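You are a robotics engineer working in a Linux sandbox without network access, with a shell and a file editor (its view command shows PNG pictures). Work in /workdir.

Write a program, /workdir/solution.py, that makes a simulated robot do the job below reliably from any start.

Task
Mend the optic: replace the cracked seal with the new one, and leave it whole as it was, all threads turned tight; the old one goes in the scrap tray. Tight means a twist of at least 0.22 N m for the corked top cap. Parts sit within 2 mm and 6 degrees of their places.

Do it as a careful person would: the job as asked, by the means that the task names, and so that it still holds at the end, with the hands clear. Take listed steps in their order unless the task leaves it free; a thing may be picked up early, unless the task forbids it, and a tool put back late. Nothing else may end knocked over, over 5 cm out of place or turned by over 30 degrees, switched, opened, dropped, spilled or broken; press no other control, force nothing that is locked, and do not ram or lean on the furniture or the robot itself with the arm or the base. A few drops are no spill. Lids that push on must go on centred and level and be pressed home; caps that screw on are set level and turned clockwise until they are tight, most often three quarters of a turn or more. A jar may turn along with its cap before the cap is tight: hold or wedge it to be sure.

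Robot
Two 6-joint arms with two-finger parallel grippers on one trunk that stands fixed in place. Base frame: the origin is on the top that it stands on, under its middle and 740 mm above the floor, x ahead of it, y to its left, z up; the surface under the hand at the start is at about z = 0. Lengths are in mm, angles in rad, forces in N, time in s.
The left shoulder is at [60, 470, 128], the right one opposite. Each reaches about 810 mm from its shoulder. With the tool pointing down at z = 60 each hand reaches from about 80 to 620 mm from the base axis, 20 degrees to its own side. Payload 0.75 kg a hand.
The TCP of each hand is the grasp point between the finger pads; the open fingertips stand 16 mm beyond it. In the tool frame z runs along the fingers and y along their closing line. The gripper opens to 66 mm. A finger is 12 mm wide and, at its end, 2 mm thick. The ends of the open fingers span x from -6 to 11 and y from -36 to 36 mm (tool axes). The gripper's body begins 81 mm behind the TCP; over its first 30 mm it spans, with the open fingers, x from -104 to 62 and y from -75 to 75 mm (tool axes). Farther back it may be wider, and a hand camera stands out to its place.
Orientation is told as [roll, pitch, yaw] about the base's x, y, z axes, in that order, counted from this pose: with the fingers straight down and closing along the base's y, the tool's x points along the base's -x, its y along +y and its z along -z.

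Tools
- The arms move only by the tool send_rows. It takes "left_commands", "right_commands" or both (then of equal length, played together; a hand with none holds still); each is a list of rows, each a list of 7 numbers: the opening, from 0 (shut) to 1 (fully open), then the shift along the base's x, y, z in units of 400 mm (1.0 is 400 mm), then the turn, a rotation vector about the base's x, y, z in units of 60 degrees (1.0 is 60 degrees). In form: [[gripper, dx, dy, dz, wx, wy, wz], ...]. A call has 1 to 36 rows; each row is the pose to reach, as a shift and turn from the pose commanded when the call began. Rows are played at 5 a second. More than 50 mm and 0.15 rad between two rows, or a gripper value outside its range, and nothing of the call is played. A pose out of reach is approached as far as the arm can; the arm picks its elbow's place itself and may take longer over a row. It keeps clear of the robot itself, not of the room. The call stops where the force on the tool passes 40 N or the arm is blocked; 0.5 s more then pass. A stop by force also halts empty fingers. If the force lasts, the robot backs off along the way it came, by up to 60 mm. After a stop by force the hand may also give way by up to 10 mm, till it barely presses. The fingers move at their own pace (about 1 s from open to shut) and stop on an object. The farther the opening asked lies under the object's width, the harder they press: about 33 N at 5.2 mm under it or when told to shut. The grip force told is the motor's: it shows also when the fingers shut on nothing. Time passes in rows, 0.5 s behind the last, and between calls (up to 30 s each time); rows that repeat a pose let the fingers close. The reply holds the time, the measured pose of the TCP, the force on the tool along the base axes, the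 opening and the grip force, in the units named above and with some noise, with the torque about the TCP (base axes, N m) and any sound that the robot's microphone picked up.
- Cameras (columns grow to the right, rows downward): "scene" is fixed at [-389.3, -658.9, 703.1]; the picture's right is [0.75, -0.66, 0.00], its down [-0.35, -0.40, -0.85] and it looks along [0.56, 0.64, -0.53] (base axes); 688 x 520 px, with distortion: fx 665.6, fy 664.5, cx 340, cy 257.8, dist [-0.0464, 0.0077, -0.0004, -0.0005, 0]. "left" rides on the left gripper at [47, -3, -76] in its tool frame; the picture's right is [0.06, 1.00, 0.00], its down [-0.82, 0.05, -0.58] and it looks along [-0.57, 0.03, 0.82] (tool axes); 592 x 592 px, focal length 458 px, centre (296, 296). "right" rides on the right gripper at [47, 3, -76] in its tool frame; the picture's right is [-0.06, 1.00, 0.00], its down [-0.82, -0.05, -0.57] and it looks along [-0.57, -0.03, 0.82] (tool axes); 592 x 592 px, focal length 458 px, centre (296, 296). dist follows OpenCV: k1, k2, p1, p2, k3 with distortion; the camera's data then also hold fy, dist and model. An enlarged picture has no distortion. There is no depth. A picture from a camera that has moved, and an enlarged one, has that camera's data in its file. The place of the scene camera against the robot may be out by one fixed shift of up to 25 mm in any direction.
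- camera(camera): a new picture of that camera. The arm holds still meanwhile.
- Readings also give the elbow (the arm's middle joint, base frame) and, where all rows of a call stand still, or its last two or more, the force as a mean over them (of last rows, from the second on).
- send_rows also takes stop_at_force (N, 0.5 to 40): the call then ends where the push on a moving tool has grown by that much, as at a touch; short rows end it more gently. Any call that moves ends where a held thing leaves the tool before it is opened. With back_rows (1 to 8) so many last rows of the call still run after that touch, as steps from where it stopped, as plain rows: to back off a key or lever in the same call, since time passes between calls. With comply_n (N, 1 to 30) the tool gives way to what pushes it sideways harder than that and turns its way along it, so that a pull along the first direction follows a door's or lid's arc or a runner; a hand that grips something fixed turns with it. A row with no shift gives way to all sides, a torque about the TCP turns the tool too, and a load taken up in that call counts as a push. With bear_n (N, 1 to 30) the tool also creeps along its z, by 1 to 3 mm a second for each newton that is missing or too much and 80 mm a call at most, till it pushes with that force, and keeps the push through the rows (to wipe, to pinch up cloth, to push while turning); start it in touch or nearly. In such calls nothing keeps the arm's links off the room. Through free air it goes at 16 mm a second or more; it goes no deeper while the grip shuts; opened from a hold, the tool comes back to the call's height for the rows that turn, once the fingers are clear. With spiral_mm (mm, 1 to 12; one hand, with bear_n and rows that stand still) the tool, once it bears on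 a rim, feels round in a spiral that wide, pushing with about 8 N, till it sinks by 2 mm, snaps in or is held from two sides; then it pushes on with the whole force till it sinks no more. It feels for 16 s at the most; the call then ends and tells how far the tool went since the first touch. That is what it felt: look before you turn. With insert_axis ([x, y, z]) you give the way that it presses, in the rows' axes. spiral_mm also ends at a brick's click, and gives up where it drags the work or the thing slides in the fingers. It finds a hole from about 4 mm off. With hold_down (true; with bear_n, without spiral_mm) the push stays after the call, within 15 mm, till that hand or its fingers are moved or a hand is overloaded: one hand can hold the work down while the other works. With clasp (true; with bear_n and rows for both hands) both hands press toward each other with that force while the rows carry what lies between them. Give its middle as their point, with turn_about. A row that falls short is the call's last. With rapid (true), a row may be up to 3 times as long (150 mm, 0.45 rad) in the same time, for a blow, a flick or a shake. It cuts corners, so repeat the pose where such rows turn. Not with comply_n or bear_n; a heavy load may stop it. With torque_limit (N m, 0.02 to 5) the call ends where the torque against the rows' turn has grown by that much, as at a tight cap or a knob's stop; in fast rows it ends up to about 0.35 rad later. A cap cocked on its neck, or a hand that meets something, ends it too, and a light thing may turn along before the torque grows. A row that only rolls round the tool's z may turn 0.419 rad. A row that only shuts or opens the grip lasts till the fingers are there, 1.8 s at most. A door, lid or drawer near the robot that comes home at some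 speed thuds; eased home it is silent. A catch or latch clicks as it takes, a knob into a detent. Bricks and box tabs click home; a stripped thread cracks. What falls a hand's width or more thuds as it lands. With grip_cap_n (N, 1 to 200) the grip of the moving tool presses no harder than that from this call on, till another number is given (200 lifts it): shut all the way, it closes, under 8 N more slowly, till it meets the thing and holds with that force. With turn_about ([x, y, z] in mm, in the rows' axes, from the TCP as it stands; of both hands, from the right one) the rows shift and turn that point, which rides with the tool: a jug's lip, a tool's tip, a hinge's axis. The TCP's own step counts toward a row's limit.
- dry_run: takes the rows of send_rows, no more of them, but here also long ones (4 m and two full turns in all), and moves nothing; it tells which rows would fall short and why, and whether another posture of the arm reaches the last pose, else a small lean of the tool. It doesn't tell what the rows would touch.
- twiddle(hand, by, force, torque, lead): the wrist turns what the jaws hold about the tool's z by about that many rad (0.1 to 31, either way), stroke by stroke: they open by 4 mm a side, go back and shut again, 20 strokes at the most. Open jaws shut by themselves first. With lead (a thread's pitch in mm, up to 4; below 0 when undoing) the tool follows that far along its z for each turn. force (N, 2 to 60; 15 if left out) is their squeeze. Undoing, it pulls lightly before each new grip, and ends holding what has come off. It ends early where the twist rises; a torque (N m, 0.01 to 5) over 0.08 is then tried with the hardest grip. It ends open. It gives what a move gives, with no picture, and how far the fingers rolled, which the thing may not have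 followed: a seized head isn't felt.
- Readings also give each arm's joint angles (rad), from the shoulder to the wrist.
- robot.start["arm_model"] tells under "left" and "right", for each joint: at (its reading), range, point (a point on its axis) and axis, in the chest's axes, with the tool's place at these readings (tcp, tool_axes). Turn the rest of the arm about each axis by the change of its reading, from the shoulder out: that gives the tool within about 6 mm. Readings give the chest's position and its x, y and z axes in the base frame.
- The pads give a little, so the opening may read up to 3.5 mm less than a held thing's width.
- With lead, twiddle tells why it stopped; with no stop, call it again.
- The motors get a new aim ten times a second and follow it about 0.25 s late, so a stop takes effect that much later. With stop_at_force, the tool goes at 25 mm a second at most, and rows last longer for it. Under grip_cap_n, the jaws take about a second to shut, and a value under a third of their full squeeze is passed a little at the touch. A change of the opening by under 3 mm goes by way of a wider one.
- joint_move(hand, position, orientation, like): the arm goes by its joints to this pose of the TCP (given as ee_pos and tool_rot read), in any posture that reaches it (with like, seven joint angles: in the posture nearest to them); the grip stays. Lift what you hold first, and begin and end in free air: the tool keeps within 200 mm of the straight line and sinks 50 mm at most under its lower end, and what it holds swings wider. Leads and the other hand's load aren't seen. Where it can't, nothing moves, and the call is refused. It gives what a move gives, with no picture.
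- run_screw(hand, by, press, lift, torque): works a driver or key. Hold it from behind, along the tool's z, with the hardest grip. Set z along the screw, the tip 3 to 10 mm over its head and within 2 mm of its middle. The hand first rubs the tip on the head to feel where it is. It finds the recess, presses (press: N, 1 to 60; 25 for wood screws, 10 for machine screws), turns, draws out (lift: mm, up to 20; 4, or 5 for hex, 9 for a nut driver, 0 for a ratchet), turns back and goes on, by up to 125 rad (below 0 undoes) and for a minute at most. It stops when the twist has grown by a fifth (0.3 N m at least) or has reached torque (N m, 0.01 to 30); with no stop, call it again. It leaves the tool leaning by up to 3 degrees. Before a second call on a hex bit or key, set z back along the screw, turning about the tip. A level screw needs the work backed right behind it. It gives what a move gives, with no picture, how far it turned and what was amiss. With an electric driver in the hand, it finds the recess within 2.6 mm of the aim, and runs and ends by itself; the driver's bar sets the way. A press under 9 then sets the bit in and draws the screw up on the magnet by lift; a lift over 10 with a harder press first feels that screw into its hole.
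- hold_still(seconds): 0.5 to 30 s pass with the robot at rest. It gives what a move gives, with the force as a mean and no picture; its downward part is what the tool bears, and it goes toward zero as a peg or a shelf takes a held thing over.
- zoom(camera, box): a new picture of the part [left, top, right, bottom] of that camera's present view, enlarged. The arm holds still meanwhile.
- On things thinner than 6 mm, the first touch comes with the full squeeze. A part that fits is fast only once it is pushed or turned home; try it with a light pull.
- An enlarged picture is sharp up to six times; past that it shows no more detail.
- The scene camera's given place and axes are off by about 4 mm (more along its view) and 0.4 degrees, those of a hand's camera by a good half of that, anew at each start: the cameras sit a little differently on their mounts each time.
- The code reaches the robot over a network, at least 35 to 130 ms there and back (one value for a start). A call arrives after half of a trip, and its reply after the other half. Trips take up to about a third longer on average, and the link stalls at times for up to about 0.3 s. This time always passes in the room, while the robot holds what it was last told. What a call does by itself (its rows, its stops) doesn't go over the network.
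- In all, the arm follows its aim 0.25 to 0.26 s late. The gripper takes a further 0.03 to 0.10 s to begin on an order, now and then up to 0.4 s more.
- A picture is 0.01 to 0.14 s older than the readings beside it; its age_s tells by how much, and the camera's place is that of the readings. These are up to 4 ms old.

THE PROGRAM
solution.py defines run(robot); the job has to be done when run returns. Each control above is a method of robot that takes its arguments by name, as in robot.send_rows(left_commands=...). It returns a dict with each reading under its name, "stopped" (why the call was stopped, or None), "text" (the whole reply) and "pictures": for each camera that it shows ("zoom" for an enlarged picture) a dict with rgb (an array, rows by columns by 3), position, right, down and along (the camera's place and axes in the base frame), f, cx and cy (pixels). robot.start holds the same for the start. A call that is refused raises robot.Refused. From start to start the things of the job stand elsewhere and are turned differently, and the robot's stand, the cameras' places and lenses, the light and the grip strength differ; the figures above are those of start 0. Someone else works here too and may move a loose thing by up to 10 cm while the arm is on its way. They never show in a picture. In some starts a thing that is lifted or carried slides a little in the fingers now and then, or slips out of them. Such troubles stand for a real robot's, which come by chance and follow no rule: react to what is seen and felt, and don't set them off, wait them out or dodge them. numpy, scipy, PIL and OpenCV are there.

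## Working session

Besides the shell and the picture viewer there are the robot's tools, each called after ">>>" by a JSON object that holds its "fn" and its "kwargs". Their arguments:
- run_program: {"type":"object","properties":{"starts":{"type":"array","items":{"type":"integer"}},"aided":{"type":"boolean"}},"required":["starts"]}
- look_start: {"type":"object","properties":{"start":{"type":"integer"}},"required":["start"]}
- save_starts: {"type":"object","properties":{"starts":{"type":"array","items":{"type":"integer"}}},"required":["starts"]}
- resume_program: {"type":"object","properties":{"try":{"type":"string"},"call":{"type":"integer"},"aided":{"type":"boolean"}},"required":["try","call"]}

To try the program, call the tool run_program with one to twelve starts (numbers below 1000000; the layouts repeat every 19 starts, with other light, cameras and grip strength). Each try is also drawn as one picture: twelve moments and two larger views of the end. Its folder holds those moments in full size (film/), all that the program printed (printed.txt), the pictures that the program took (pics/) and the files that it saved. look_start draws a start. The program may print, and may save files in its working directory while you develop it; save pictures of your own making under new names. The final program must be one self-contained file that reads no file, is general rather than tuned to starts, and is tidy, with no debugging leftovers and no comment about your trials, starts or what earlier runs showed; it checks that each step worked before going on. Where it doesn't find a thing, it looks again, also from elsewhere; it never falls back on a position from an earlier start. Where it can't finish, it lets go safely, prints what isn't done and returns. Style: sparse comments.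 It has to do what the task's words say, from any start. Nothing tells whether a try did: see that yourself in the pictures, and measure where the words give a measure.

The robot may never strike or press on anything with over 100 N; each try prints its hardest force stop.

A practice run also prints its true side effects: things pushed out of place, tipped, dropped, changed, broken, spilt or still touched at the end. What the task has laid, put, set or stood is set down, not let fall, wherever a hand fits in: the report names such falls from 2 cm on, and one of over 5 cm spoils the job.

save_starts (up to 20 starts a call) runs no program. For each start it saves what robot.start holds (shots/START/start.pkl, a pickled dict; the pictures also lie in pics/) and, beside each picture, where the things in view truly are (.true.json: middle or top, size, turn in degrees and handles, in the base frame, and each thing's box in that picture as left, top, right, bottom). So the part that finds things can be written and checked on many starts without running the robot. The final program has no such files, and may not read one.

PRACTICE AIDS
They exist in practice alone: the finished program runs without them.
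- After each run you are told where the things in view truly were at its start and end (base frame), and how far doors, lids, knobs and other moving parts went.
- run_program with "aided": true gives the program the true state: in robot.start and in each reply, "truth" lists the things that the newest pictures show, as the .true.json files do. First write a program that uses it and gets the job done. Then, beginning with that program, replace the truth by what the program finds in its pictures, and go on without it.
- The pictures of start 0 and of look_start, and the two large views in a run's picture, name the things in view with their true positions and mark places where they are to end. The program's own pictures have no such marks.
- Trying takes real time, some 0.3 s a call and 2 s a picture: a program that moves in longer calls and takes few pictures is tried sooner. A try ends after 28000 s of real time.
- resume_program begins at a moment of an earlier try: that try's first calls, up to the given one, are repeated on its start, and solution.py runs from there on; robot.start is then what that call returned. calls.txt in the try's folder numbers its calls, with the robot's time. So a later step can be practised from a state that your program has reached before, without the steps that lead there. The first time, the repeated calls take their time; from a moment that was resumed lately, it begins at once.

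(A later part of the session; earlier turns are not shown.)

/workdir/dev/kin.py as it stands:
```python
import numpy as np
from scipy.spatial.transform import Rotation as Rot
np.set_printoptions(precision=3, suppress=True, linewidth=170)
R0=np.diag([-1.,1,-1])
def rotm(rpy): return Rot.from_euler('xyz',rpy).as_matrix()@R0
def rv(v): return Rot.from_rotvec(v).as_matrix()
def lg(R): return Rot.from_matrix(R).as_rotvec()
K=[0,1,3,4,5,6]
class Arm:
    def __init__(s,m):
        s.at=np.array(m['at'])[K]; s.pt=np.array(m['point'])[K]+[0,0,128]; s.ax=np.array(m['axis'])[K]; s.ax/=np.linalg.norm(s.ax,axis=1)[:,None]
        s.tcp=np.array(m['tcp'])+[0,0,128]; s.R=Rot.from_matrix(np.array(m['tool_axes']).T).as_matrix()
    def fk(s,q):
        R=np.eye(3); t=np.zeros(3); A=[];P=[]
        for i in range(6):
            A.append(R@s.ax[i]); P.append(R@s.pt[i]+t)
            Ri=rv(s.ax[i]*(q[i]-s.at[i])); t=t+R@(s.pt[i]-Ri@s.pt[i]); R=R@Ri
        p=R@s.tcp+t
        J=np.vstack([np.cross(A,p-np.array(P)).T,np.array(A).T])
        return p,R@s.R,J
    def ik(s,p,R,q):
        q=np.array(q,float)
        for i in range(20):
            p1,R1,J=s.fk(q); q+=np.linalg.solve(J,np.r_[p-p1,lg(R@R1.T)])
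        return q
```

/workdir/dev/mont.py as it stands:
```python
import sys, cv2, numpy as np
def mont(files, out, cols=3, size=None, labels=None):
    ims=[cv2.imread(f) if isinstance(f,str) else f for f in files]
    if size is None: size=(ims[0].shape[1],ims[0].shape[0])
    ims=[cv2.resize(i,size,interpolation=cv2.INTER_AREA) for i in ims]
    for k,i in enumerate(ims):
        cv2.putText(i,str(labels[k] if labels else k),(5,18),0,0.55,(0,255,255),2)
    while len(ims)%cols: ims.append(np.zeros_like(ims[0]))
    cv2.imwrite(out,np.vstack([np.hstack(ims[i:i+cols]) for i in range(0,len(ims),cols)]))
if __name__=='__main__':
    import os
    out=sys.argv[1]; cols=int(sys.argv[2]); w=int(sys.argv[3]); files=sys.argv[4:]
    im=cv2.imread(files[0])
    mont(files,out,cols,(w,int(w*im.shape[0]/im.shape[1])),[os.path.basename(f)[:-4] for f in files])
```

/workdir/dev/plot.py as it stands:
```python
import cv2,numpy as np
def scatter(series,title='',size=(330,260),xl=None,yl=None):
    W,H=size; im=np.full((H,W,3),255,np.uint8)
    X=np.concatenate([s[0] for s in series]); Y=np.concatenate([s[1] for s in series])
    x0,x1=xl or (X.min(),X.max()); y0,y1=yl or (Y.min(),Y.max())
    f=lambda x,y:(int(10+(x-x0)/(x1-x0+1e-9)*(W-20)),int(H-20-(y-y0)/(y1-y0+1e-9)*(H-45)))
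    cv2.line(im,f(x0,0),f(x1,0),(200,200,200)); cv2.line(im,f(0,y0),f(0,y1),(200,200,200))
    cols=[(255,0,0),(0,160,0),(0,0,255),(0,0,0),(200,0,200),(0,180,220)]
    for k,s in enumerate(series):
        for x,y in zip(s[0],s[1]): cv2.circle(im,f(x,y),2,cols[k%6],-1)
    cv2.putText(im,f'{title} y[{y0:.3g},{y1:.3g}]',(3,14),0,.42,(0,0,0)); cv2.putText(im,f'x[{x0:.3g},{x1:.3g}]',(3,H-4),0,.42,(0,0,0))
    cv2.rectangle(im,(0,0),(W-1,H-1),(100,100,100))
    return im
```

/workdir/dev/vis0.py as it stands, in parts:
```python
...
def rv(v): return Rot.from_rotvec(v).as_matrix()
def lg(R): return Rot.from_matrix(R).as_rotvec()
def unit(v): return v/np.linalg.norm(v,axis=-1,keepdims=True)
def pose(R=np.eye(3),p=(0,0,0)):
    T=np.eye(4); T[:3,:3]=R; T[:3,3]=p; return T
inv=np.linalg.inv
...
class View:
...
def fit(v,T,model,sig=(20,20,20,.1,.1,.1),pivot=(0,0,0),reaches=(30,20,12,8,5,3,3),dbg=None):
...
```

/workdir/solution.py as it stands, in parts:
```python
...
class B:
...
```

View /workdir/dev/m.png

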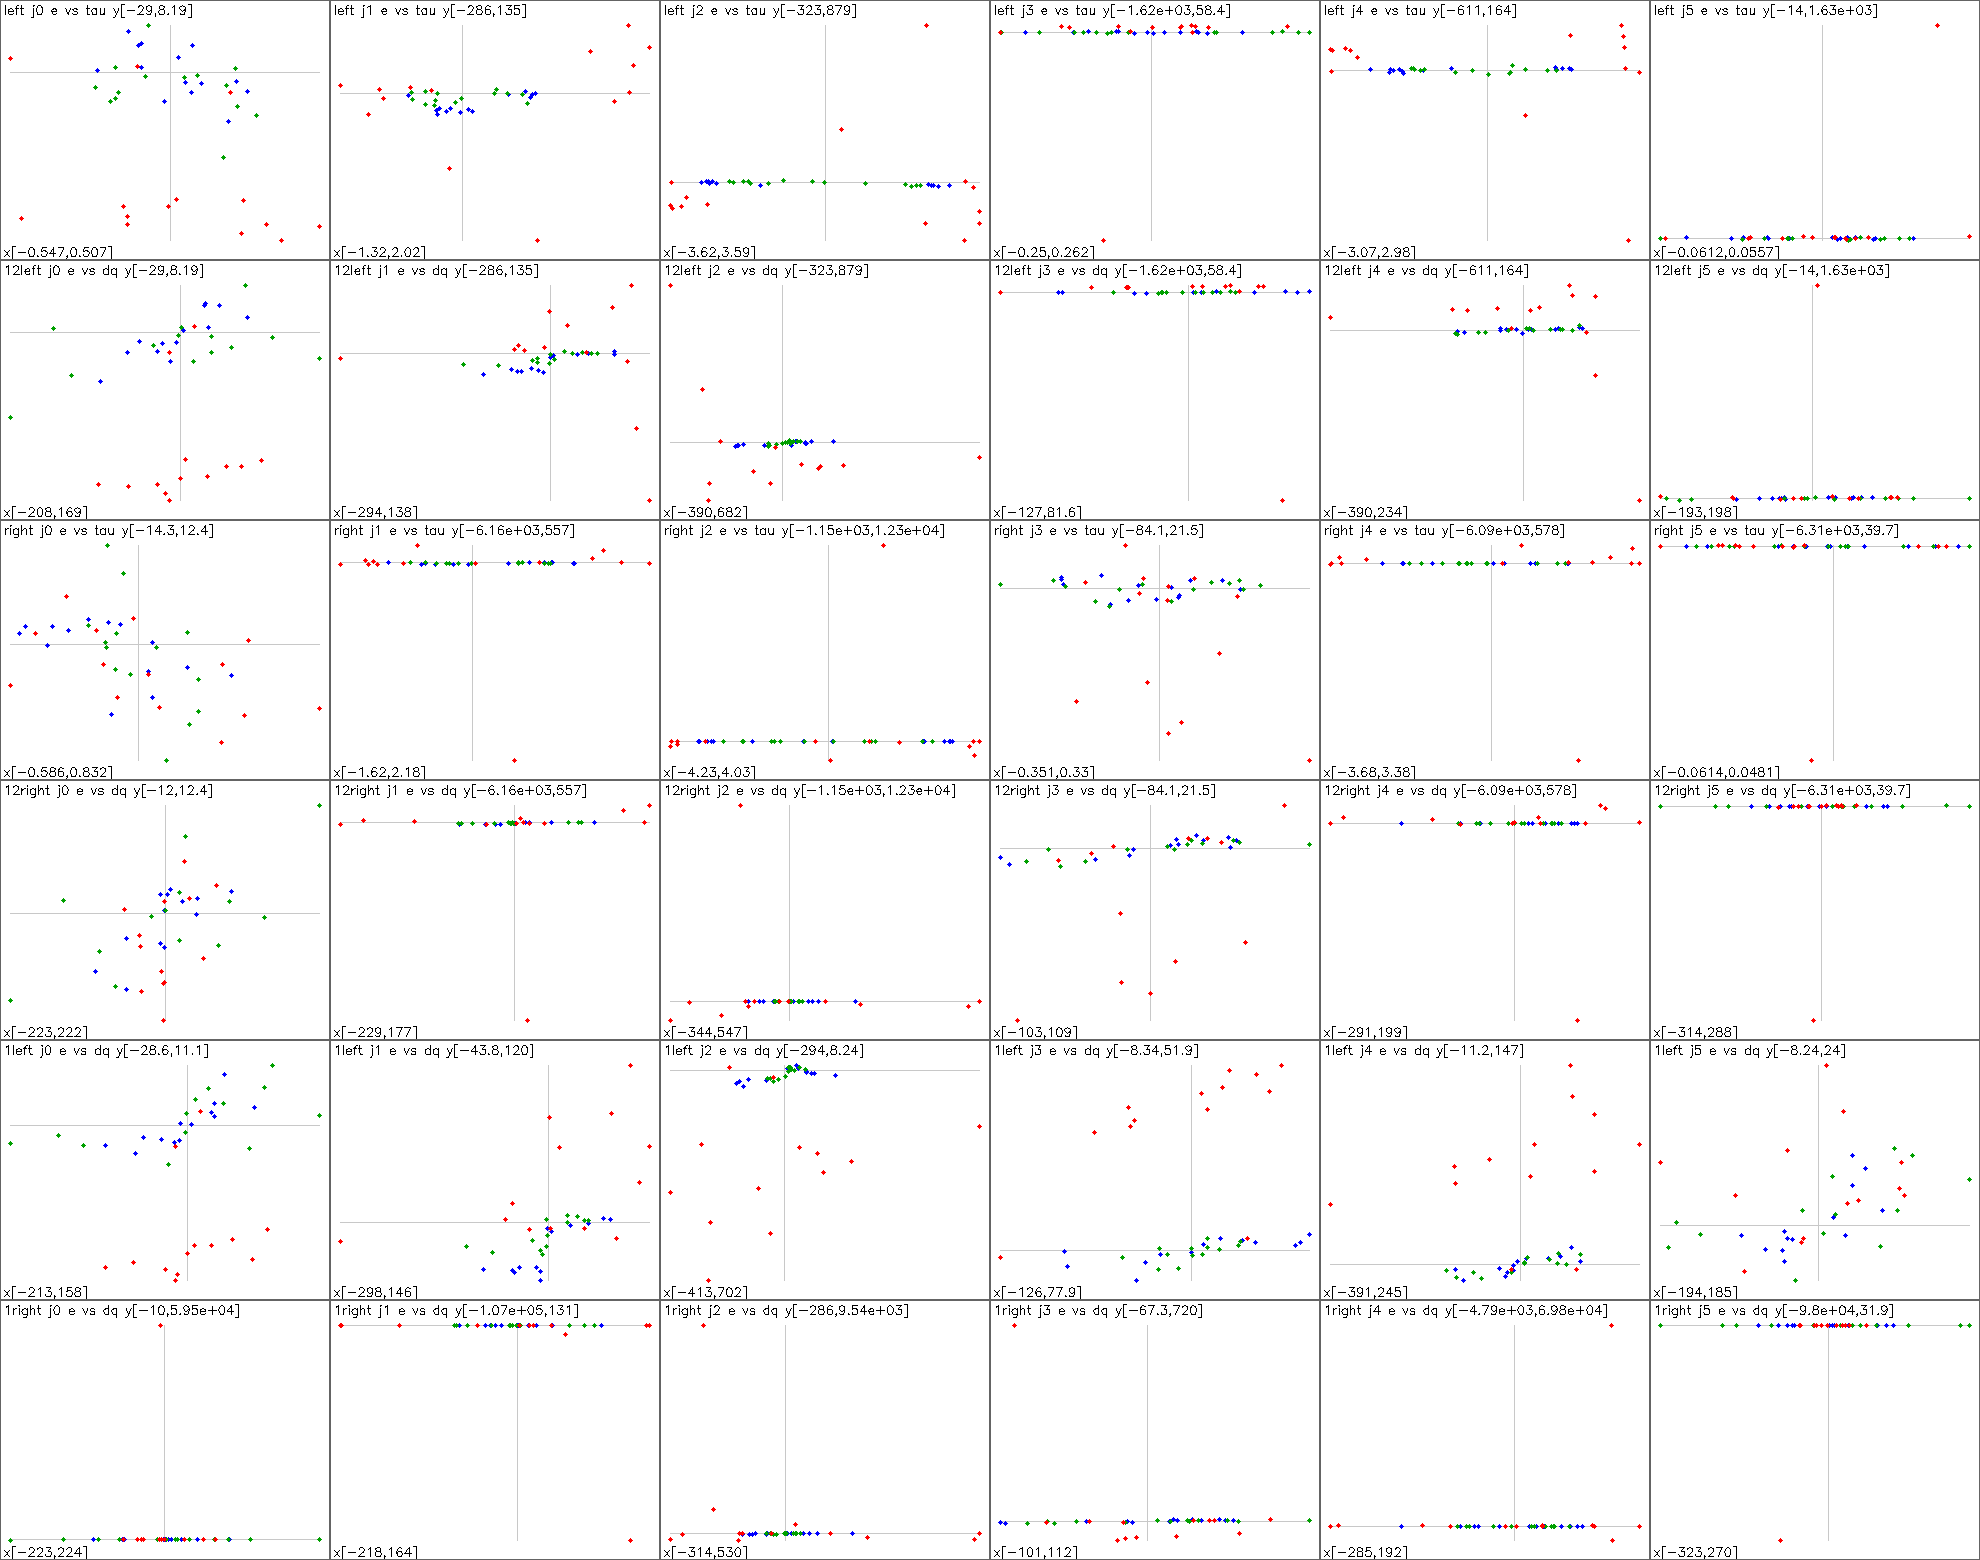

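```bash
cd /workdir; cat > dev/a3.py <<'E'
import pickle,sys; sys.path.insert(0,'dev')
from kin import *
from plot import *
from scipy.optimize import least_squares
D=[]
for s in (12,1):
    M,rec=pickle.load(open(f'runs/006_start{s}/rec.pkl','rb'))
    for h in ('left','right'):
        A=Arm(M[h]); qp=None
        for n,(hh,i,c,Rc,r) in enumerate([x for x in rec if x[0]==h][:28]):
            q=np.array(r[h+'_joint angles'])[K]; q=A.ik(np.array(r[h+'_ee_pos']),rotm(r[h+'_tool_rot']),q); qc=A.ik(c,Rc,q)
            J=A.fk(q)[2]; J[:3]/=1000
            if i>0: D.append(dict(g=(s==1)*4+(h=='right')*2+n//14,i=i,e=(qc-q)*1000,J=J,w=np.r_[r[h+'_wrist_force'],r[h+'_moment']],dq=(q-qp)*1000,q=q))
            qp=q
e=np.array([d['e'] for d in D]); g=np.array([d['g'] for d in D]); Ji=np.array([np.linalg.inv(d['J']).T for d in D]); w=np.array([d['w'] for d in D]); dq=np.array([d['dq'] for d in D]); I=np.array([d['i'] for d in D])
def res(x):
    kp=x[:6]; b=x[7:].reshape(8,6)[g]
    p=np.einsum('ijk,ik->ij',Ji,-(e-b)*kp); p[:,3:]*=x[6]
    return np.r_[((p-w)*[1,1,1,25,25,25]).ravel(),x[7:]*.01]
r=least_squares(res,np.r_[[.1]*6,.1,np.zeros(48)],loss='soft_l1')
print(r.x[:7]); print(r.x[7:].reshape(8,6)); print(r.fun[:w.size].reshape(-1,6).std(0))
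im=[]
for sel in ((0,1,2,3),(4,5,6,7)):
  im.append(np.hstack([scatter([(dq[g==k,j],e[g==k,j]) for k in sel],f'j{j} e vs dq') for j in range(6)]))
im.append(np.hstack([scatter([(dq[(I%4==k)&(g%2==0),j],e[(I%4==k)&(g%2==0),j]) for k in range(4)],f'j{j} by mode') for j in range(6)]))
cv2.imwrite('dev/m.png',np.vstack(im))
E
python3 dev/a3.py
```

```text
[0.005 0.078 0.091 0.147 0.036 0.007 0.086]
[[  1.051 -14.541 -10.609  -0.095  -4.733  -7.523]
 [ -6.845 -22.351 -20.304   0.757 -38.758  -3.125]
 [-27.939 -21.383  -9.913  -0.48  -12.134   6.874]
 [ 15.543 -22.176 -17.145   0.186 -33.062 -18.326]
 [  3.483  -4.668  -1.357  -0.878  14.985   4.858]
 [-28.646 -20.526 -16.942   1.201 -33.803  25.512]
 [ -8.805 -19.204 -12.177   0.372 -17.112   9.354]
 [  8.985 -23.172 -18.74    1.613 -41.299 -11.013]]
[1.007 2.436 1.831 4.599 2.082 0.748]
```

View /workdir/dev/m.png

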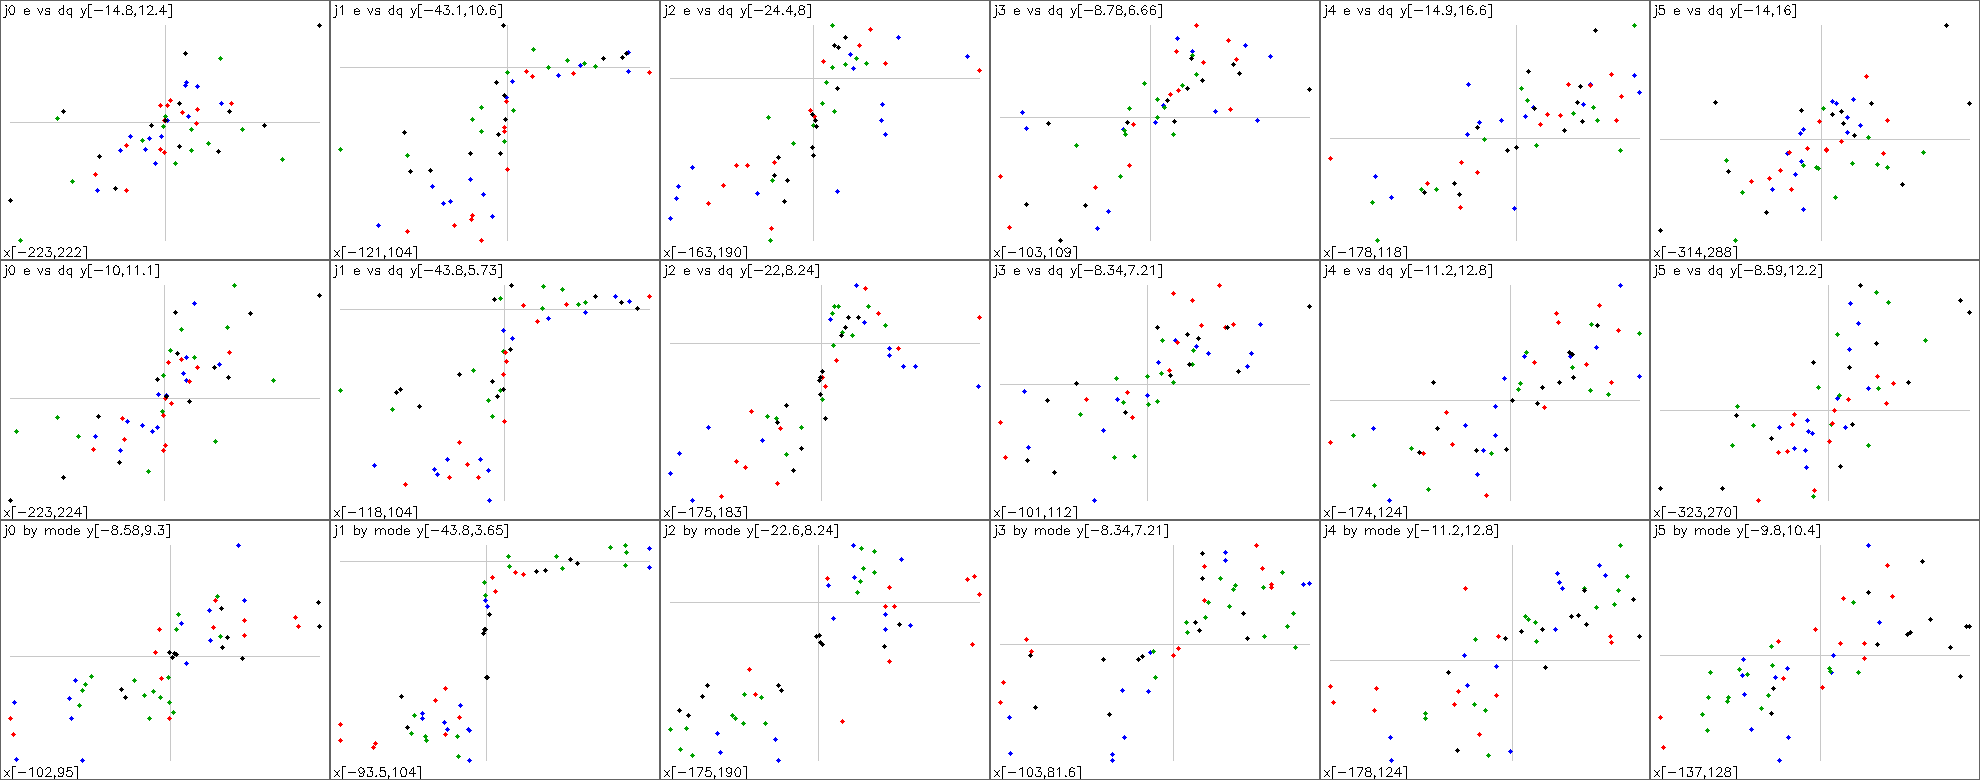

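```bash
cd /workdir; cat > dev/lib1.py <<'E'
import pickle
np.set_printoptions(precision=2, suppress=True, linewidth=170)
R0=np.diag([-1.,1,-1]); K=[0,1,3,4,5,6]
def rotm(rpy): return Rot.from_euler('xyz',rpy).as_matrix()@R0
def rpy(R): return Rot.from_matrix(R@R0).as_euler('xyz')
def down(p,yaw=0.): return pose(rotm([0,0,yaw]),p)
def diff(A,B): return np.r_[A[:3,3]-B[:3,3],lg(A[:3,:3]@B[:3,:3].T)]
def shifted(T,d): return pose(rv(d[3:])@T[:3,:3],T[:3,3]+d[:3])
LOG=[]
class Arm:
    def __init__(s,robot,name):
        s.robot=robot; s.name=name; m=robot.start['arm_model'][name]
        s.at=np.array(m['at'])[K]; s.pt=np.array(m['point'])[K]+[0,0,128]; s.ax=unit(np.array(m['axis'])[K])
        s.home=pose(Rot.from_matrix(np.array(m['tool_axes']).T).as_matrix(),np.array(m['tcp'])+[0,0,128])
        s.grip=1.; s.slack=np.zeros(6); s.read(robot.start)
    def fk(s,q):
        R=np.eye(3); t=np.zeros(3); A=[];P=[]
        for i in range(6):
            A.append(R@s.ax[i]); P.append(R@s.pt[i]+t)
            Ri=rv(s.ax[i]*(q[i]-s.at[i])); t=t+R@(s.pt[i]-Ri@s.pt[i]); R=R@Ri
        T=pose(R,t)@s.home
        return T,np.vstack([np.cross(A,T[:3,3]-np.array(P)).T,np.array(A).T])
    def ik(s,T,q):
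        q=np.array(q,float)
        for i in range(30):
            T1,J=s.fk(q); d=np.linalg.solve(J,diff(T,T1)); q+=d/max(1,np.abs(d).max()/.3)
            if np.abs(d).max()<1e-5: break
        return q
    def read(s,r):
        n=s.name; s.last=r
        s.T=pose(rotm(r[n+'_tool_rot']),r[n+'_ee_pos']); s.q=s.ik(s.T,np.array(r[n+'_joint angles'])[K])
        s.width=r[n+'_width']; s.force=np.array(r[n+'_wrist_force']); s.moment=np.array(r[n+'_moment']); return r
    def send(s,ds,**kw):
        rows=[[float(x) for x in (s.grip,*d[:3]/400,*d[3:]/(np.pi/3))] for d in ds]
        return s.read(s.robot.send_rows(**{s.name+'_commands':rows},**kw))
    def band(s,q):
        r=np.hypot(*(s.fk(q)[0][:2,3]-s.pt[0,:2]))
        return np.array([3.5,r/24,9,3,4.5,3.5])/1000
    def move(s,goal,step=25,gain=1.,**kw):
        d=diff(goal,s.T); n=int(np.ceil(max(1,np.linalg.norm(d[:3])/step,np.linalg.norm(d[3:])/.1)))
        q0=q=s.q; e=s.slack.copy(); C=s.fk(q+e)[0]; ds=[]
        for k in range(1,n+1):
            q1=s.ik(shifted(s.T,d*k/n),q); dq=q1-q; q=q1; b=s.band(q)
            e+=(np.sign(dq)*b-e)*gain*np.clip((np.abs(q-q0)-.0007)/.001,0,1)*np.clip(np.abs(dq)/.0005,0,1)
            ds.append(diff(s.fk(q+e)[0],C))
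        r=s.send(ds,**kw)
        s.slack=np.clip(e+q-s.q,-b,b)
        moved=(np.abs(s.q-q0)>.004)&(np.abs(dq)>.001)&(dq*(s.q-q0)>0)
        s.slack[moved]=(np.sign(dq)*b)[moved]
        return r
    def goto(s,goal,tol=1.,tries=6,**kw):
        es=[]
        for i in range(tries):
            r=s.move(goal,**kw); d=diff(goal,s.T); es.append(np.linalg.norm(d[:3]))
            if r['stopped'] or (es[-1]<tol and np.linalg.norm(d[3:])<.01*tol): break
        print('goto',s.name,goal[:3,3],np.array(es),r['stopped'] or '')
        return r
    def look(s,tag=None,box=None):
        if box is None: r=s.robot.camera(camera=s.name); pic=r['pictures'][s.name]
        else: r=s.robot.zoom(camera=s.name,box=box); pic=r['pictures']['zoom']
        LOG.append(dict(tag=tag,arm=s.name,T=s.T,q=s.q,width=s.width,pic=pic,truth=r.get('truth'),force=s.force))
        return View(pic)
def save(robot): pickle.dump((robot.start['arm_model'],LOG),open('log.pkl','wb'))
E
cat > dev/e5.py <<'E'
def run(robot):
    A={h:Arm(robot,h) for h in ('left','right')}
    o=np.array([t for t in robot.start['truth'] if t['name']=='sight tube'][0]['centre']); o[2]=0
    rng=np.random.default_rng(0)
    A['right'].goto(down([200,-350,330]),3)
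    for h,sg in (('left',1),('right',-1)):
        a=A[h]
        a.goto(down([150,200*sg,330]),3)
        for dx,dy,z,yaw in [(-30,10,215,0),(0,30,215,-1.4),(20,40,215,-1.5),(0,100,200,-1.5),(0,170,130,-1.5),(0,150,80,-1.5),(-40,170,80,-1.2),(40,170,100,-1.5),(0,170,230,-1.5),(-30,60,280,-.8),(-30,10,215,0.4)]:
            a.goto(down(o+[dx,dy*sg,z],yaw*sg),1.)
            a.look()
        for i in range(6):
            a.goto(down(o+[-30,30*sg,215]+rng.uniform(-4,4,3),0),.6,8)
        a.look()
        a.goto(down([200,350*sg,330]),3)
    save(robot)
E
cat dev/vis0.py dev/lib1.py dev/e5.py > solution.py
```

```text
(no output)
```

>>> {"fn": "run_program", "kwargs": {"starts": [15,18], "aided": true}}

```text
start 15: the program ran to its end; ended at 193 s after 222 calls; force stops 0; side effects: none; picture: runs/007_start15/film.png
truly, at the start (base frame, mm): seal middle [175.0, 134.0, 6.0], turned -33.0 degrees; sight tube middle [140.0, 10.0, 99.0], turned -90.0 degrees; corked top cap middle [140.0, 10.0, 140.0], turned -90.0 degrees; cracked seal middle [140.0, 10.0, 76.0], turned -90.0 degrees; scrap tray top [120.0, 260.0, 4.0], turned -86.0 degrees; scrap tray middle [120.0, 260.0, 14.0], turned -86.0 degrees
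truly, at the end (base frame, mm): seal middle [175.0, 134.0, 6.0], turned -33.0 degrees; sight tube middle [140.0, 10.0, 99.0], turned -90.0 degrees; corked top cap middle [140.0, 10.0, 140.0], turned -90.0 degrees; cracked seal middle [140.0, 10.0, 76.0], turned -90.0 degrees; scrap tray top [120.0, 260.0, 4.0], turned -86.0 degrees; scrap tray middle [120.0, 260.0, 14.0], turned -86.0 degrees; leaflet middle [425.0, -113.0, 133.0], turned -109.0 degrees
goto right [ 200. -350.  330.] [2.71] 
goto left [150. 200. 330.] [2.55] 
goto left [110.  20. 215.] [5.68 1.75 1.17 0.82] 
goto left [140.  40. 215.] [2.48 1.09 1.09 1.4  2.19 2.12] 
goto left [160.  50. 215.] [2.28 1.42 1.11 2.34 1.49 2.44] 
goto left [140. 110. 200.] [4.63 1.3  0.3 ] 
goto left [140. 180. 130.] [3.79 0.9 ] 
goto left [140. 160.  80.] [4.24 2.28 1.93 2.05 2.11 1.37] 
goto left [100. 180.  80.] [2.99 1.84 0.77] 
goto left [180. 180. 100.] [1.04 1.22 1.61 1.55 2.99 1.05] 
goto left [140. 180. 230.] [2.56 1.58 1.24 1.4  1.85 1.41] 
goto left [110.  70. 280.] [4.85 3.11 4.47 1.88 2.57 1.84] 
goto left [110.  20. 215.] [2.48 3.37 1.3  0.96] 
goto left [111.1   38.16 211.33] [1.35 2.08 1.73 1.11 1.03 1.18 0.78 2.65] 
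goto left [106.13  42.51 218.3 ] [0.98 0.65 0.41] 
goto left [110.85  41.84 215.35] [1.25 1.17 1.86 2.47 2.45 0.78 1.62 0.54] 
goto left [113.48  42.53 211.02] [1.27 2.47 1.89 1.3  2.03 1.43 1.15 2.97] 
goto left [112.86  36.27 216.84] [2.3  4.75 2.58 2.54 1.22 1.15 2.45 2.61] 
goto left [107.41  42.91 215.33] [1.37 0.22 0.21] 
goto left [200. 350. 330.] [8.4  5.65 1.46] 
goto right [ 150. -200.  330.] [4.79 3.22 1.81] 
goto right [110.   0. 215.] [5.83 1.12 2.11 4.56 3.06 3.55] 
goto right [140. -20. 215.] [2.77 0.86 0.79] 
goto right [160. -30. 215.] [1.3  1.1  1.54 1.67 2.07 2.16] 
goto right [140. -90. 200.] [2.3  1.35 1.   0.81] 
goto right [ 140. -160.  130.] [4.37 1.66 1.92 2.77 0.9 ] 
goto right [ 140. -140.   80.] [0.73] 
goto right [ 100. -160.   80.] [1.93 3.49 2.22 2.51 3.33 1.58] 
goto right [ 180. -160.  100.] [0.88 2.19 2.2  0.7 ] 
goto right [ 140. -160.  230.] [3.45 0.7 ] 
goto right [110. -50. 280.] [3.69 0.79 1.42 1.69 1.16 1.44] 
goto right [110.   0. 215.] [1.24 4.13 3.84 1.76 2.22 2.34] 
goto right [108.4  -20.62 211.23] [4.84 1.39 3.15 4.69 1.97 1.39 4.92 2.44] 
goto right [106.99 -18.64 216.18] [1.28 1.15 3.18 1.59 0.98 2.93 2.44 1.26] 
goto right [110.92 -20.93 218.98] [0.73 1.27 0.83 0.82 0.85 2.19 1.23 1.48] 
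goto right [113.85 -18.52 216.2 ] [4.23 1.19 2.8  2.34 0.75 2.42 1.91 2.77] 
goto right [111.51 -20.89 212.08] [1.66 1.18 1.32 2.26 1.11 2.93 2.34 1.11] 
goto right [111.77 -19.8  213.48] [3.06 3.31 2.   2.98 1.72 1.31 1.09 1.4 ] 
goto right [ 200. -350.  330.] [9.89 5.43 0.95]

start 18: the program ran to its end; ended at 167 s after 188 calls; force stops 0; side effects: none; picture: runs/007_start18/film.png
truly, at the start (base frame, mm): seal middle [116.0, 129.0, 6.0], turned -74.0 degrees; sight tube middle [140.0, 10.0, 99.0], turned -90.0 degrees; corked top cap middle [140.0, 10.0, 140.0], turned -90.0 degrees; cracked seal middle [140.0, 10.0, 76.0], turned -90.0 degrees; scrap tray top [120.0, 260.0, 4.0], turned -86.0 degrees; scrap tray middle [120.0, 260.0, 14.0], turned -86.0 degrees; leaflet middle [392.0, 24.0, 133.0], turned -78.0 degrees
truly, at the end (base frame, mm): seal middle [116.0, 129.0, 6.0], turned -74.0 degrees; sight tube middle [140.0, 10.0, 99.0], turned -90.0 degrees; corked top cap middle [140.0, 10.0, 140.0], turned -90.0 degrees; cracked seal middle [140.0, 10.0, 76.0], turned -90.0 degrees; scrap tray top [120.0, 260.0, 4.0], turned -86.0 degrees; scrap tray middle [120.0, 260.0, 14.0], turned -86.0 degrees; leaflet middle [392.0, 24.0, 133.0], turned -78.0 degrees
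goto right [ 200. -350.  330.] [1.15] 
goto left [150. 200. 330.] [0.87] 
goto left [110.  20. 215.] [8.32 3.56 1.71 1.03 2.38 2.23] 
goto left [140.  40. 215.] [1.82 2.39 1.56 2.66 1.62 1.36] 
goto left [160.  50. 215.] [1.6  1.16 2.76 0.81] 
goto left [140. 110. 200.] [1.04 1.37 2.16 1.12 0.58] 
goto left [140. 180. 130.] [1.18 0.91] 
goto left [140. 160.  80.] [3.28 1.46 2.55 2.23 1.98 1.66] 
goto left [100. 180.  80.] [2.79 0.9 ] 
goto left [180. 180. 100.] [3.46 1.14 0.75] 
goto left [140. 180. 230.] [3.2  0.91] 
goto left [110.  70. 280.] [3.53 2.81 0.84] 
goto left [110.  20. 215.] [2.08 3.91 3.47 2.09 1.61 3.5 ] 
goto left [111.1   38.16 211.33] [2.5  2.29 3.49 2.97 1.58 1.69 0.68 1.22] 
goto left [106.13  42.51 218.3 ] [0.97 0.34 0.64 2.11 1.83 1.82 1.86 0.82] 
goto left [110.85  41.84 215.35] [2.57 1.24 2.01 4.7  1.95 0.17] 
goto left [113.48  42.53 211.02] [0.99 3.52 1.66 0.65 0.48] 
goto left [112.86  36.27 216.84] [0.94 0.85 1.63 1.63 1.14 1.18 1.34 2.05] 
goto left [107.41  42.91 215.33] [1.18 0.4 ] 
goto left [200. 350. 330.] [9.56 4.16 0.75] 
goto right [ 150. -200.  330.] [1.97] 
goto right [110.   0. 215.] [7.99 1.74 1.39 1.12 1.83 0.2 ] 
goto right [140. -20. 215.] [2.12 2.14 0.71] 
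goto right [160. -30. 215.] [1.91 1.43 2.36 1.05 0.75] 
goto right [140. -90. 200.] [3.81 1.58 2.86 1.85 0.87] 
goto right [ 140. -160.  130.] [3.33 0.3 ] 
goto right [ 140. -140.   80.] [1.21 0.1 ] 
goto right [ 100. -160.   80.] [1.17 0.6 ] 
goto right [ 180. -160.  100.] [1.66 1.2  0.68] 
goto right [ 140. -160.  230.] [2.79 1.32 0.83] 
goto right [110. -50. 280.] [4.71 1.81 1.49 0.96 1.68 0.77] 
goto right [110.   0. 215.] [2.84 2.6  3.01 2.3  0.46] 
goto right [108.4  -20.62 211.23] [2.89 1.29 1.58 0.96 1.09 1.28 2.95 1.11] 
goto right [106.99 -18.64 216.18] [0.69 0.52] 
goto right [110.92 -20.93 218.98] [0.64 1.6  1.28 1.91 2.07 1.6  1.36 0.93] 
goto right [113.85 -18.52 216.2 ] [0.96 0.92 0.55] 
goto right [111.51 -20.89 212.08] [0.82 0.56] 
goto right [111.77 -19.8  213.48] [0.84 0.96 1.18 2.23 0.97 1.53 1.1  1.13] 
goto right [ 200. -350.  330.] [8.02 5.6  0.63]
```

```bash
cd /workdir; cat > dev/a4.py <<'E'
import pickle,sys; sys.path.insert(0,'dev')
exec(open('dev/vis0.py').read()); exec(open('dev/lib1.py').read())
from mont import mont
from scipy.optimize import least_squares
class FR: pass
for s in (15,18):
    M,L=pickle.load(open(f'runs/007_start{s}/log.pkl','rb'))
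    fr=FR(); fr.start=pickle.load(open(f'shots/{s}/start.pkl','rb')); fr.start['arm_model']=M
    O=pose(np.eye(3),[140,10,0])
    for h in ('left','right'):
        a=Arm(fr,h); obs=[]; dbg=[]; corr=np.zeros(6)
        for l in L:
            if l['arm']!=h: continue
            v=View(l['pic']); Hc=inv(l['T'])@v.T
            T,sc,sd,_=fit(v,inv(shifted(l['T'],corr)@Hc)@O,whole,pivot=(0,0,100),dbg=dbg,reaches=(40,30,20,12,8,5,3,3))
            Ht=O@inv(T)@inv(Hc); d=diff(Ht,l['T'])
            if sc>.6: corr=d; obs.append((l['q'],Ht))
            print(s,h,l['T'][:3,3],'%.2f'%sc,d[:3],np.degrees(d[3:]))
        def res(x):
            return np.r_[np.concatenate([diff(a.fk(q+x[:6])[0]@pose(rv(x[9:12]),x[6:9]),H)*[1,1,1,200,200,200] for q,H in obs]),x[:6]/.05*.5,x[6:9]/3*.5,x[9:12]/.005*.5]
        r=least_squares(res,np.zeros(12))
        print('offs deg',np.degrees(r.x[:6]),'mount',r.x[6:9],np.degrees(r.x[9:]),'rms',np.sqrt((r.fun[:-12].reshape(-1,6)**2).mean(0))/[1,1,1,3.5,3.5,3.5])
        if s==15 and h=='left': mont(dbg,'dev/m.png',4,(500,500))
E
python3 dev/a4.py
```

```text
15 left [109.2  19.8 215. ] 0.75 [  0.61 -11.89  -4.04] [-1.07 -2.91 -2.57]
15 left [141.6  40.5 216.3] 0.76 [-2.09 -8.49 -1.48] [-0.47 -4.18 -2.56]
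15 left [160.1  50.4 217.4] 0.76 [-1.56 -7.45 -0.22] [-0.45 -4.3  -2.65]
15 left [139.9 109.8 200.2] 0.73 [-1.1  -3.97 -0.04] [-1.4  -4.36 -2.91]
15 left [139.4 180.6 130.3] 0.77 [ 0.96 -8.1  -2.49] [-0.08 -3.96 -4.1 ]
15 left [138.9 160.8  79.8] 0.77 [ 0.58 -6.66  1.34] [ 0.57 -3.44 -4.67]
15 left [ 99.5 179.7  80.5] 0.79 [-0.89 -7.71  1.68] [ 0.24 -2.93 -4.45]
15 left [180.1 181.  100.3] 0.87 [ 2.1  -8.74  4.74] [ 2.45 -3.69 -4.82]
15 left [140.8 179.4 229. ] 0.81 [-0.28  2.5  -2.62] [-2.46 -4.41 -2.51]
15 left [110.5  68.7 278.8] 0.74 [ -2.1  -12.28  -5.24] [-0.66 -3.64 -2.  ]
15 left [110.5  20.8 215.2] 0.73 [  1.44 -11.87  -4.1 ] [-1.36 -3.02 -2.6 ]
15 left [107.2  42.9 215.3] 0.76 [  1.41 -12.77  -3.81] [-0.88 -2.9  -2.67]
offs deg [ 1.45  0.46 -0.56 -3.55 -1.55 -1.3 ] mount [ 1.5  -4.8   1.38] [-0.31  0.6   0.01] rms [0.85 2.84 2.76 1.06 0.2  0.16]
15 right [109.9   1.  218.4] 0.87 [-4.87  3.31  4.69] [0.4  1.32 2.73]
15 right [140.1 -20.5 214.4] 0.79 [-5.46 -1.    4.82] [0.15 1.02 2.83]
15 right [160.8 -29.9 217. ] 0.79 [-5.2  -0.9   5.01] [0.07 0.93 2.66]
15 right [139.6 -90.  199.3] 0.69 [-5.37 -2.05  4.7 ] [0.44 1.   2.58]
15 right [ 140.3 -159.4  130.6] 0.84 [-5.53 -1.68  4.14] [0.35 0.94 2.44]
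15 right [ 140.6 -139.9   79.6] 0.78 [-4.16 -1.63  6.16] [-0.22  1.45  2.36]
15 right [ 100.7 -158.6   80.2] 0.80 [-6.91 -1.02  8.38] [-0.55  1.56  1.9 ]
15 right [ 180.  -160.7  100. ] 0.84 [-5.7  -0.81 11.39] [-1.53  0.81  2.14]
15 right [ 139.8 -160.3  230.6] 0.72 [-5.72 -5.19  4.36] [1.14 0.98 2.67]
15 right [109.4 -51.3 279.9] 0.87 [-6.69  0.16  4.22] [0.41 1.08 2.92]
15 right [111.6   0.2 213.3] 0.84 [-2.78  3.76  4.5 ] [0.56 1.55 2.75]
15 right [111.5 -20.2 214.8] 0.79 [-3.81  3.89  4.31] [0.29 1.56 2.68]
offs deg [-0.22 -0.02  0.05  1.05 -0.12 -2.84] mount [ 2.7   3.32 -5.58] [-0.1   0.36 -0.03] rms [0.54 1.12 2.11 0.62 0.23 0.11]
18 left [109.8  20.3 212.8] 0.75 [  5.47 -11.04  -1.35] [-0.4  -4.21 -0.81]
18 left [140.6  39.8 216.2] 0.78 [  0.27 -11.79   1.6 ] [-0.22 -5.4  -0.83]
18 left [159.2  50.1 214.9] 0.75 [  0.82 -10.1    2.81] [-0.21 -5.5  -0.85]
18 left [139.5 110.  200.3] 0.72 [ 1.7  -7.18  2.04] [-0.92 -5.59 -1.42]
18 left [139.9 180.9 129.9] 0.75 [  3.48 -11.41  -0.75] [ 0.28 -5.11 -2.9 ]
18 left [139.1 159.5  81.3] 0.81 [  2.95 -11.33   2.72] [ 1.16 -4.34 -3.66]
18 left [100.6 180.6  80.3] 0.84 [  2.41 -11.58   3.57] [ 0.63 -4.1  -3.46]
18 left [179.8 179.3 100.2] 0.86 [  4.46 -11.94   5.93] [ 2.79 -4.8  -3.81]
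18 left [140.5 180.7 229.7] 0.81 [ 3.24  0.61 -1.2 ] [-2.17 -5.59 -0.9 ]
18 left [110.3  70.5 280.6] 0.75 [  2.47 -13.3   -2.24] [-0.29 -5.07 -0.04]
18 left [111.4  19.8 218.2] 0.74 [ 5.4  -9.7  -1.36] [-0.59 -4.34 -0.55]
18 left [107.6  43.  215. ] 0.77 [  6.09 -12.16  -0.93] [-0.24 -4.29 -1.08]
offs deg [ 1.79  0.64 -1.33 -4.76 -0.58  0.62] mount [-1.67 -4.42  2.1 ] [-0.46  0.38 -0.01] rms [0.69 2.97 2.58 1.08 0.23 0.18]
18 right [110.   -0.  214.8] 0.82 [-8.29  8.27  3.55] [2.71 2.09 3.39]
18 right [140.1 -19.9 215.7] 0.75 [-9.64  6.37  3.03] [2.37 1.6  3.17]
18 right [160.4 -29.4 214.8] 0.78 [-9.8   5.41  3.36] [2.57 1.34 3.3 ]
18 right [140.5 -90.5 200.5] 0.70 [-10.36   5.76   2.27] [2.67 1.46 3.05]
18 right [ 139.8 -160.1  130.2] 0.79 [-10.09   6.62   1.47] [2.8  1.24 2.68]
18 right [ 140.  -140.1   80. ] 0.79 [-8.81  6.83  3.96] [2.04 1.94 2.51]
18 right [ 100.  -160.    79.4] 0.80 [-12.46   7.04   6.14] [1.72 2.11 2.02]
18 right [ 180.6 -159.9  100.3] 0.82 [-9.86  7.32  8.05] [0.93 0.79 2.25]
18 right [ 139.6 -160.2  230.7] 0.69 [-11.09   2.2    1.32] [3.66 1.29 3.14]
18 right [109.5 -50.3 280.5] 0.80 [-11.08   6.12   1.29] [2.81 1.56 3.59]
18 right [109.9  -0.2 214.6] 0.82 [-7.08  8.2   2.87] [2.86 2.13 3.32]
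18 right [110.9 -19.7 214.2] 0.78 [-8.55  8.97  3.36] [2.72 2.11 3.18]
offs deg [ 0.16 -0.69  0.31  2.02 -1.86 -2.99] mount [0.68 3.68 0.1 ] [-0.16  0.29 -0.03] rms [1.04 1.07 2.2  0.63 0.29 0.14]
```

View /workdir/dev/m.png

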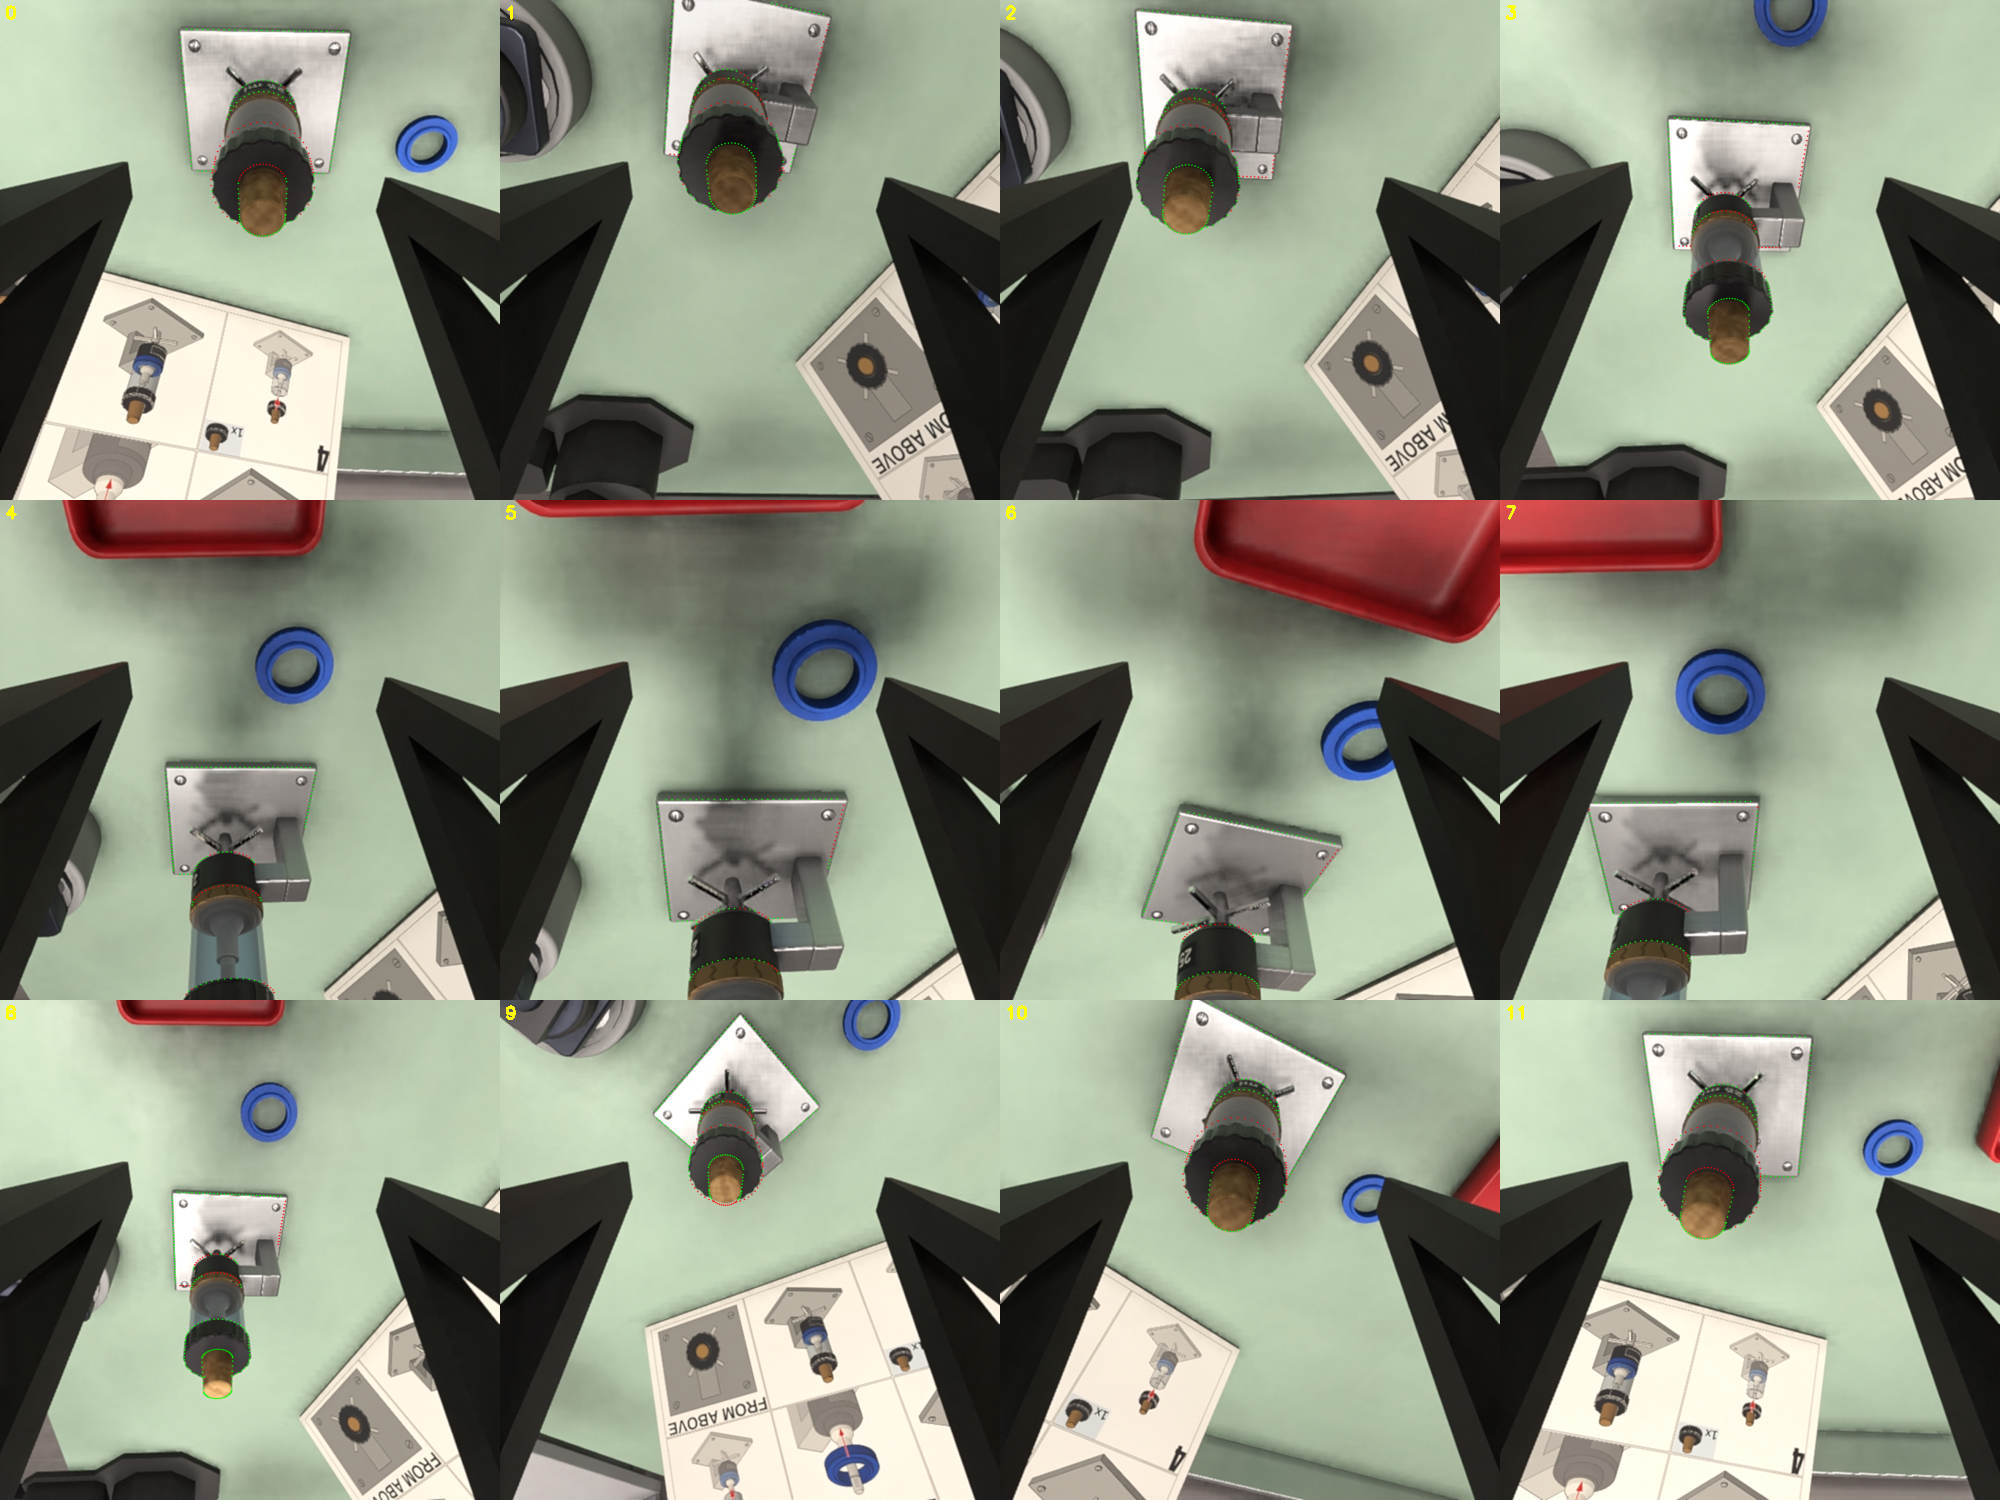

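```bash
cd /workdir; cat > dev/x1.py <<'E'
def tr(r,names=('corked top cap','sight tube','cracked seal','seal')):
    return [(t['name'][:8],t['centre'],t['yaw'],t['tilt']) for t in r.get('truth',[]) if t['name'] in names]
def say(a,r,tag=''):
    extra={k:v for k,v in r.items() if not k.startswith(('left_','right_','chest','truth','pictures','text','left j','right j'))}
    print(tag,a.T[:3,3],np.degrees(rpy(a.T[:3,:3])),'w',a.width,r[a.name+'_finger_force'],'F',a.force,a.moment,extra,tr(r))
def calib(a,O,model,corr):
    v=a.look(); Hc=inv(a.T)@v.T
    T,sc,sd,_=fit(v,inv(shifted(a.T,corr)@Hc)@O,model,pivot=(0,0,100),reaches=(40,30,20,12,8,5,3,3))
    d=diff(O@inv(T)@inv(Hc),a.T); print('calib',a.name,'%.2f'%sc,d[:3],np.degrees(d[3:])); return d
def side(a,p,yaw,pitch):
    R=rv([0,0,yaw])@rv([0,-pitch,0])@R0
    return a.read(a.robot.joint_move(hand=a.name,position=[float(x) for x in p],orientation=[float(x) for x in rpy(R)]))
E
cat > dev/e6.py <<'E'
def run(robot):
    a=Arm(robot,'right'); b=Arm(robot,'left')
    o=np.array([140,10,0]); O=pose(np.eye(3),o)
    a.goto(down([200,-300,330]),4); a.goto(down(o+[-30,0,220]),3)
    c=calib(a,O,whole,np.zeros(6))
    b.goto(down([200,300,330]),4); side(b,o+[0,110,120],-np.pi/2,.8); b.look()
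    a.goto(shifted(down(o+[0,0,185]),-c),1.5); c=calib(a,O,whole,c)
    a.goto(shifted(down(o+[0,0,135]),-c),1.5,step=10); a.look(); b.look()
    a.grip=0; r=a.send([np.zeros(6)]*2,grip_cap_n=20); say(a,r,'grip'); a.look(); b.look()
    for i in range(4):
        r=a.read(robot.twiddle(hand='right',by=-6.28,force=25,lead=-1.5)); say(a,r,'tw'); a.look(); b.look()
        if i==0: print(r['text'])
    save(robot)
E
cat dev/vis0.py dev/lib1.py dev/x1.py dev/e6.py > solution.py
```

```text
(no output)
```

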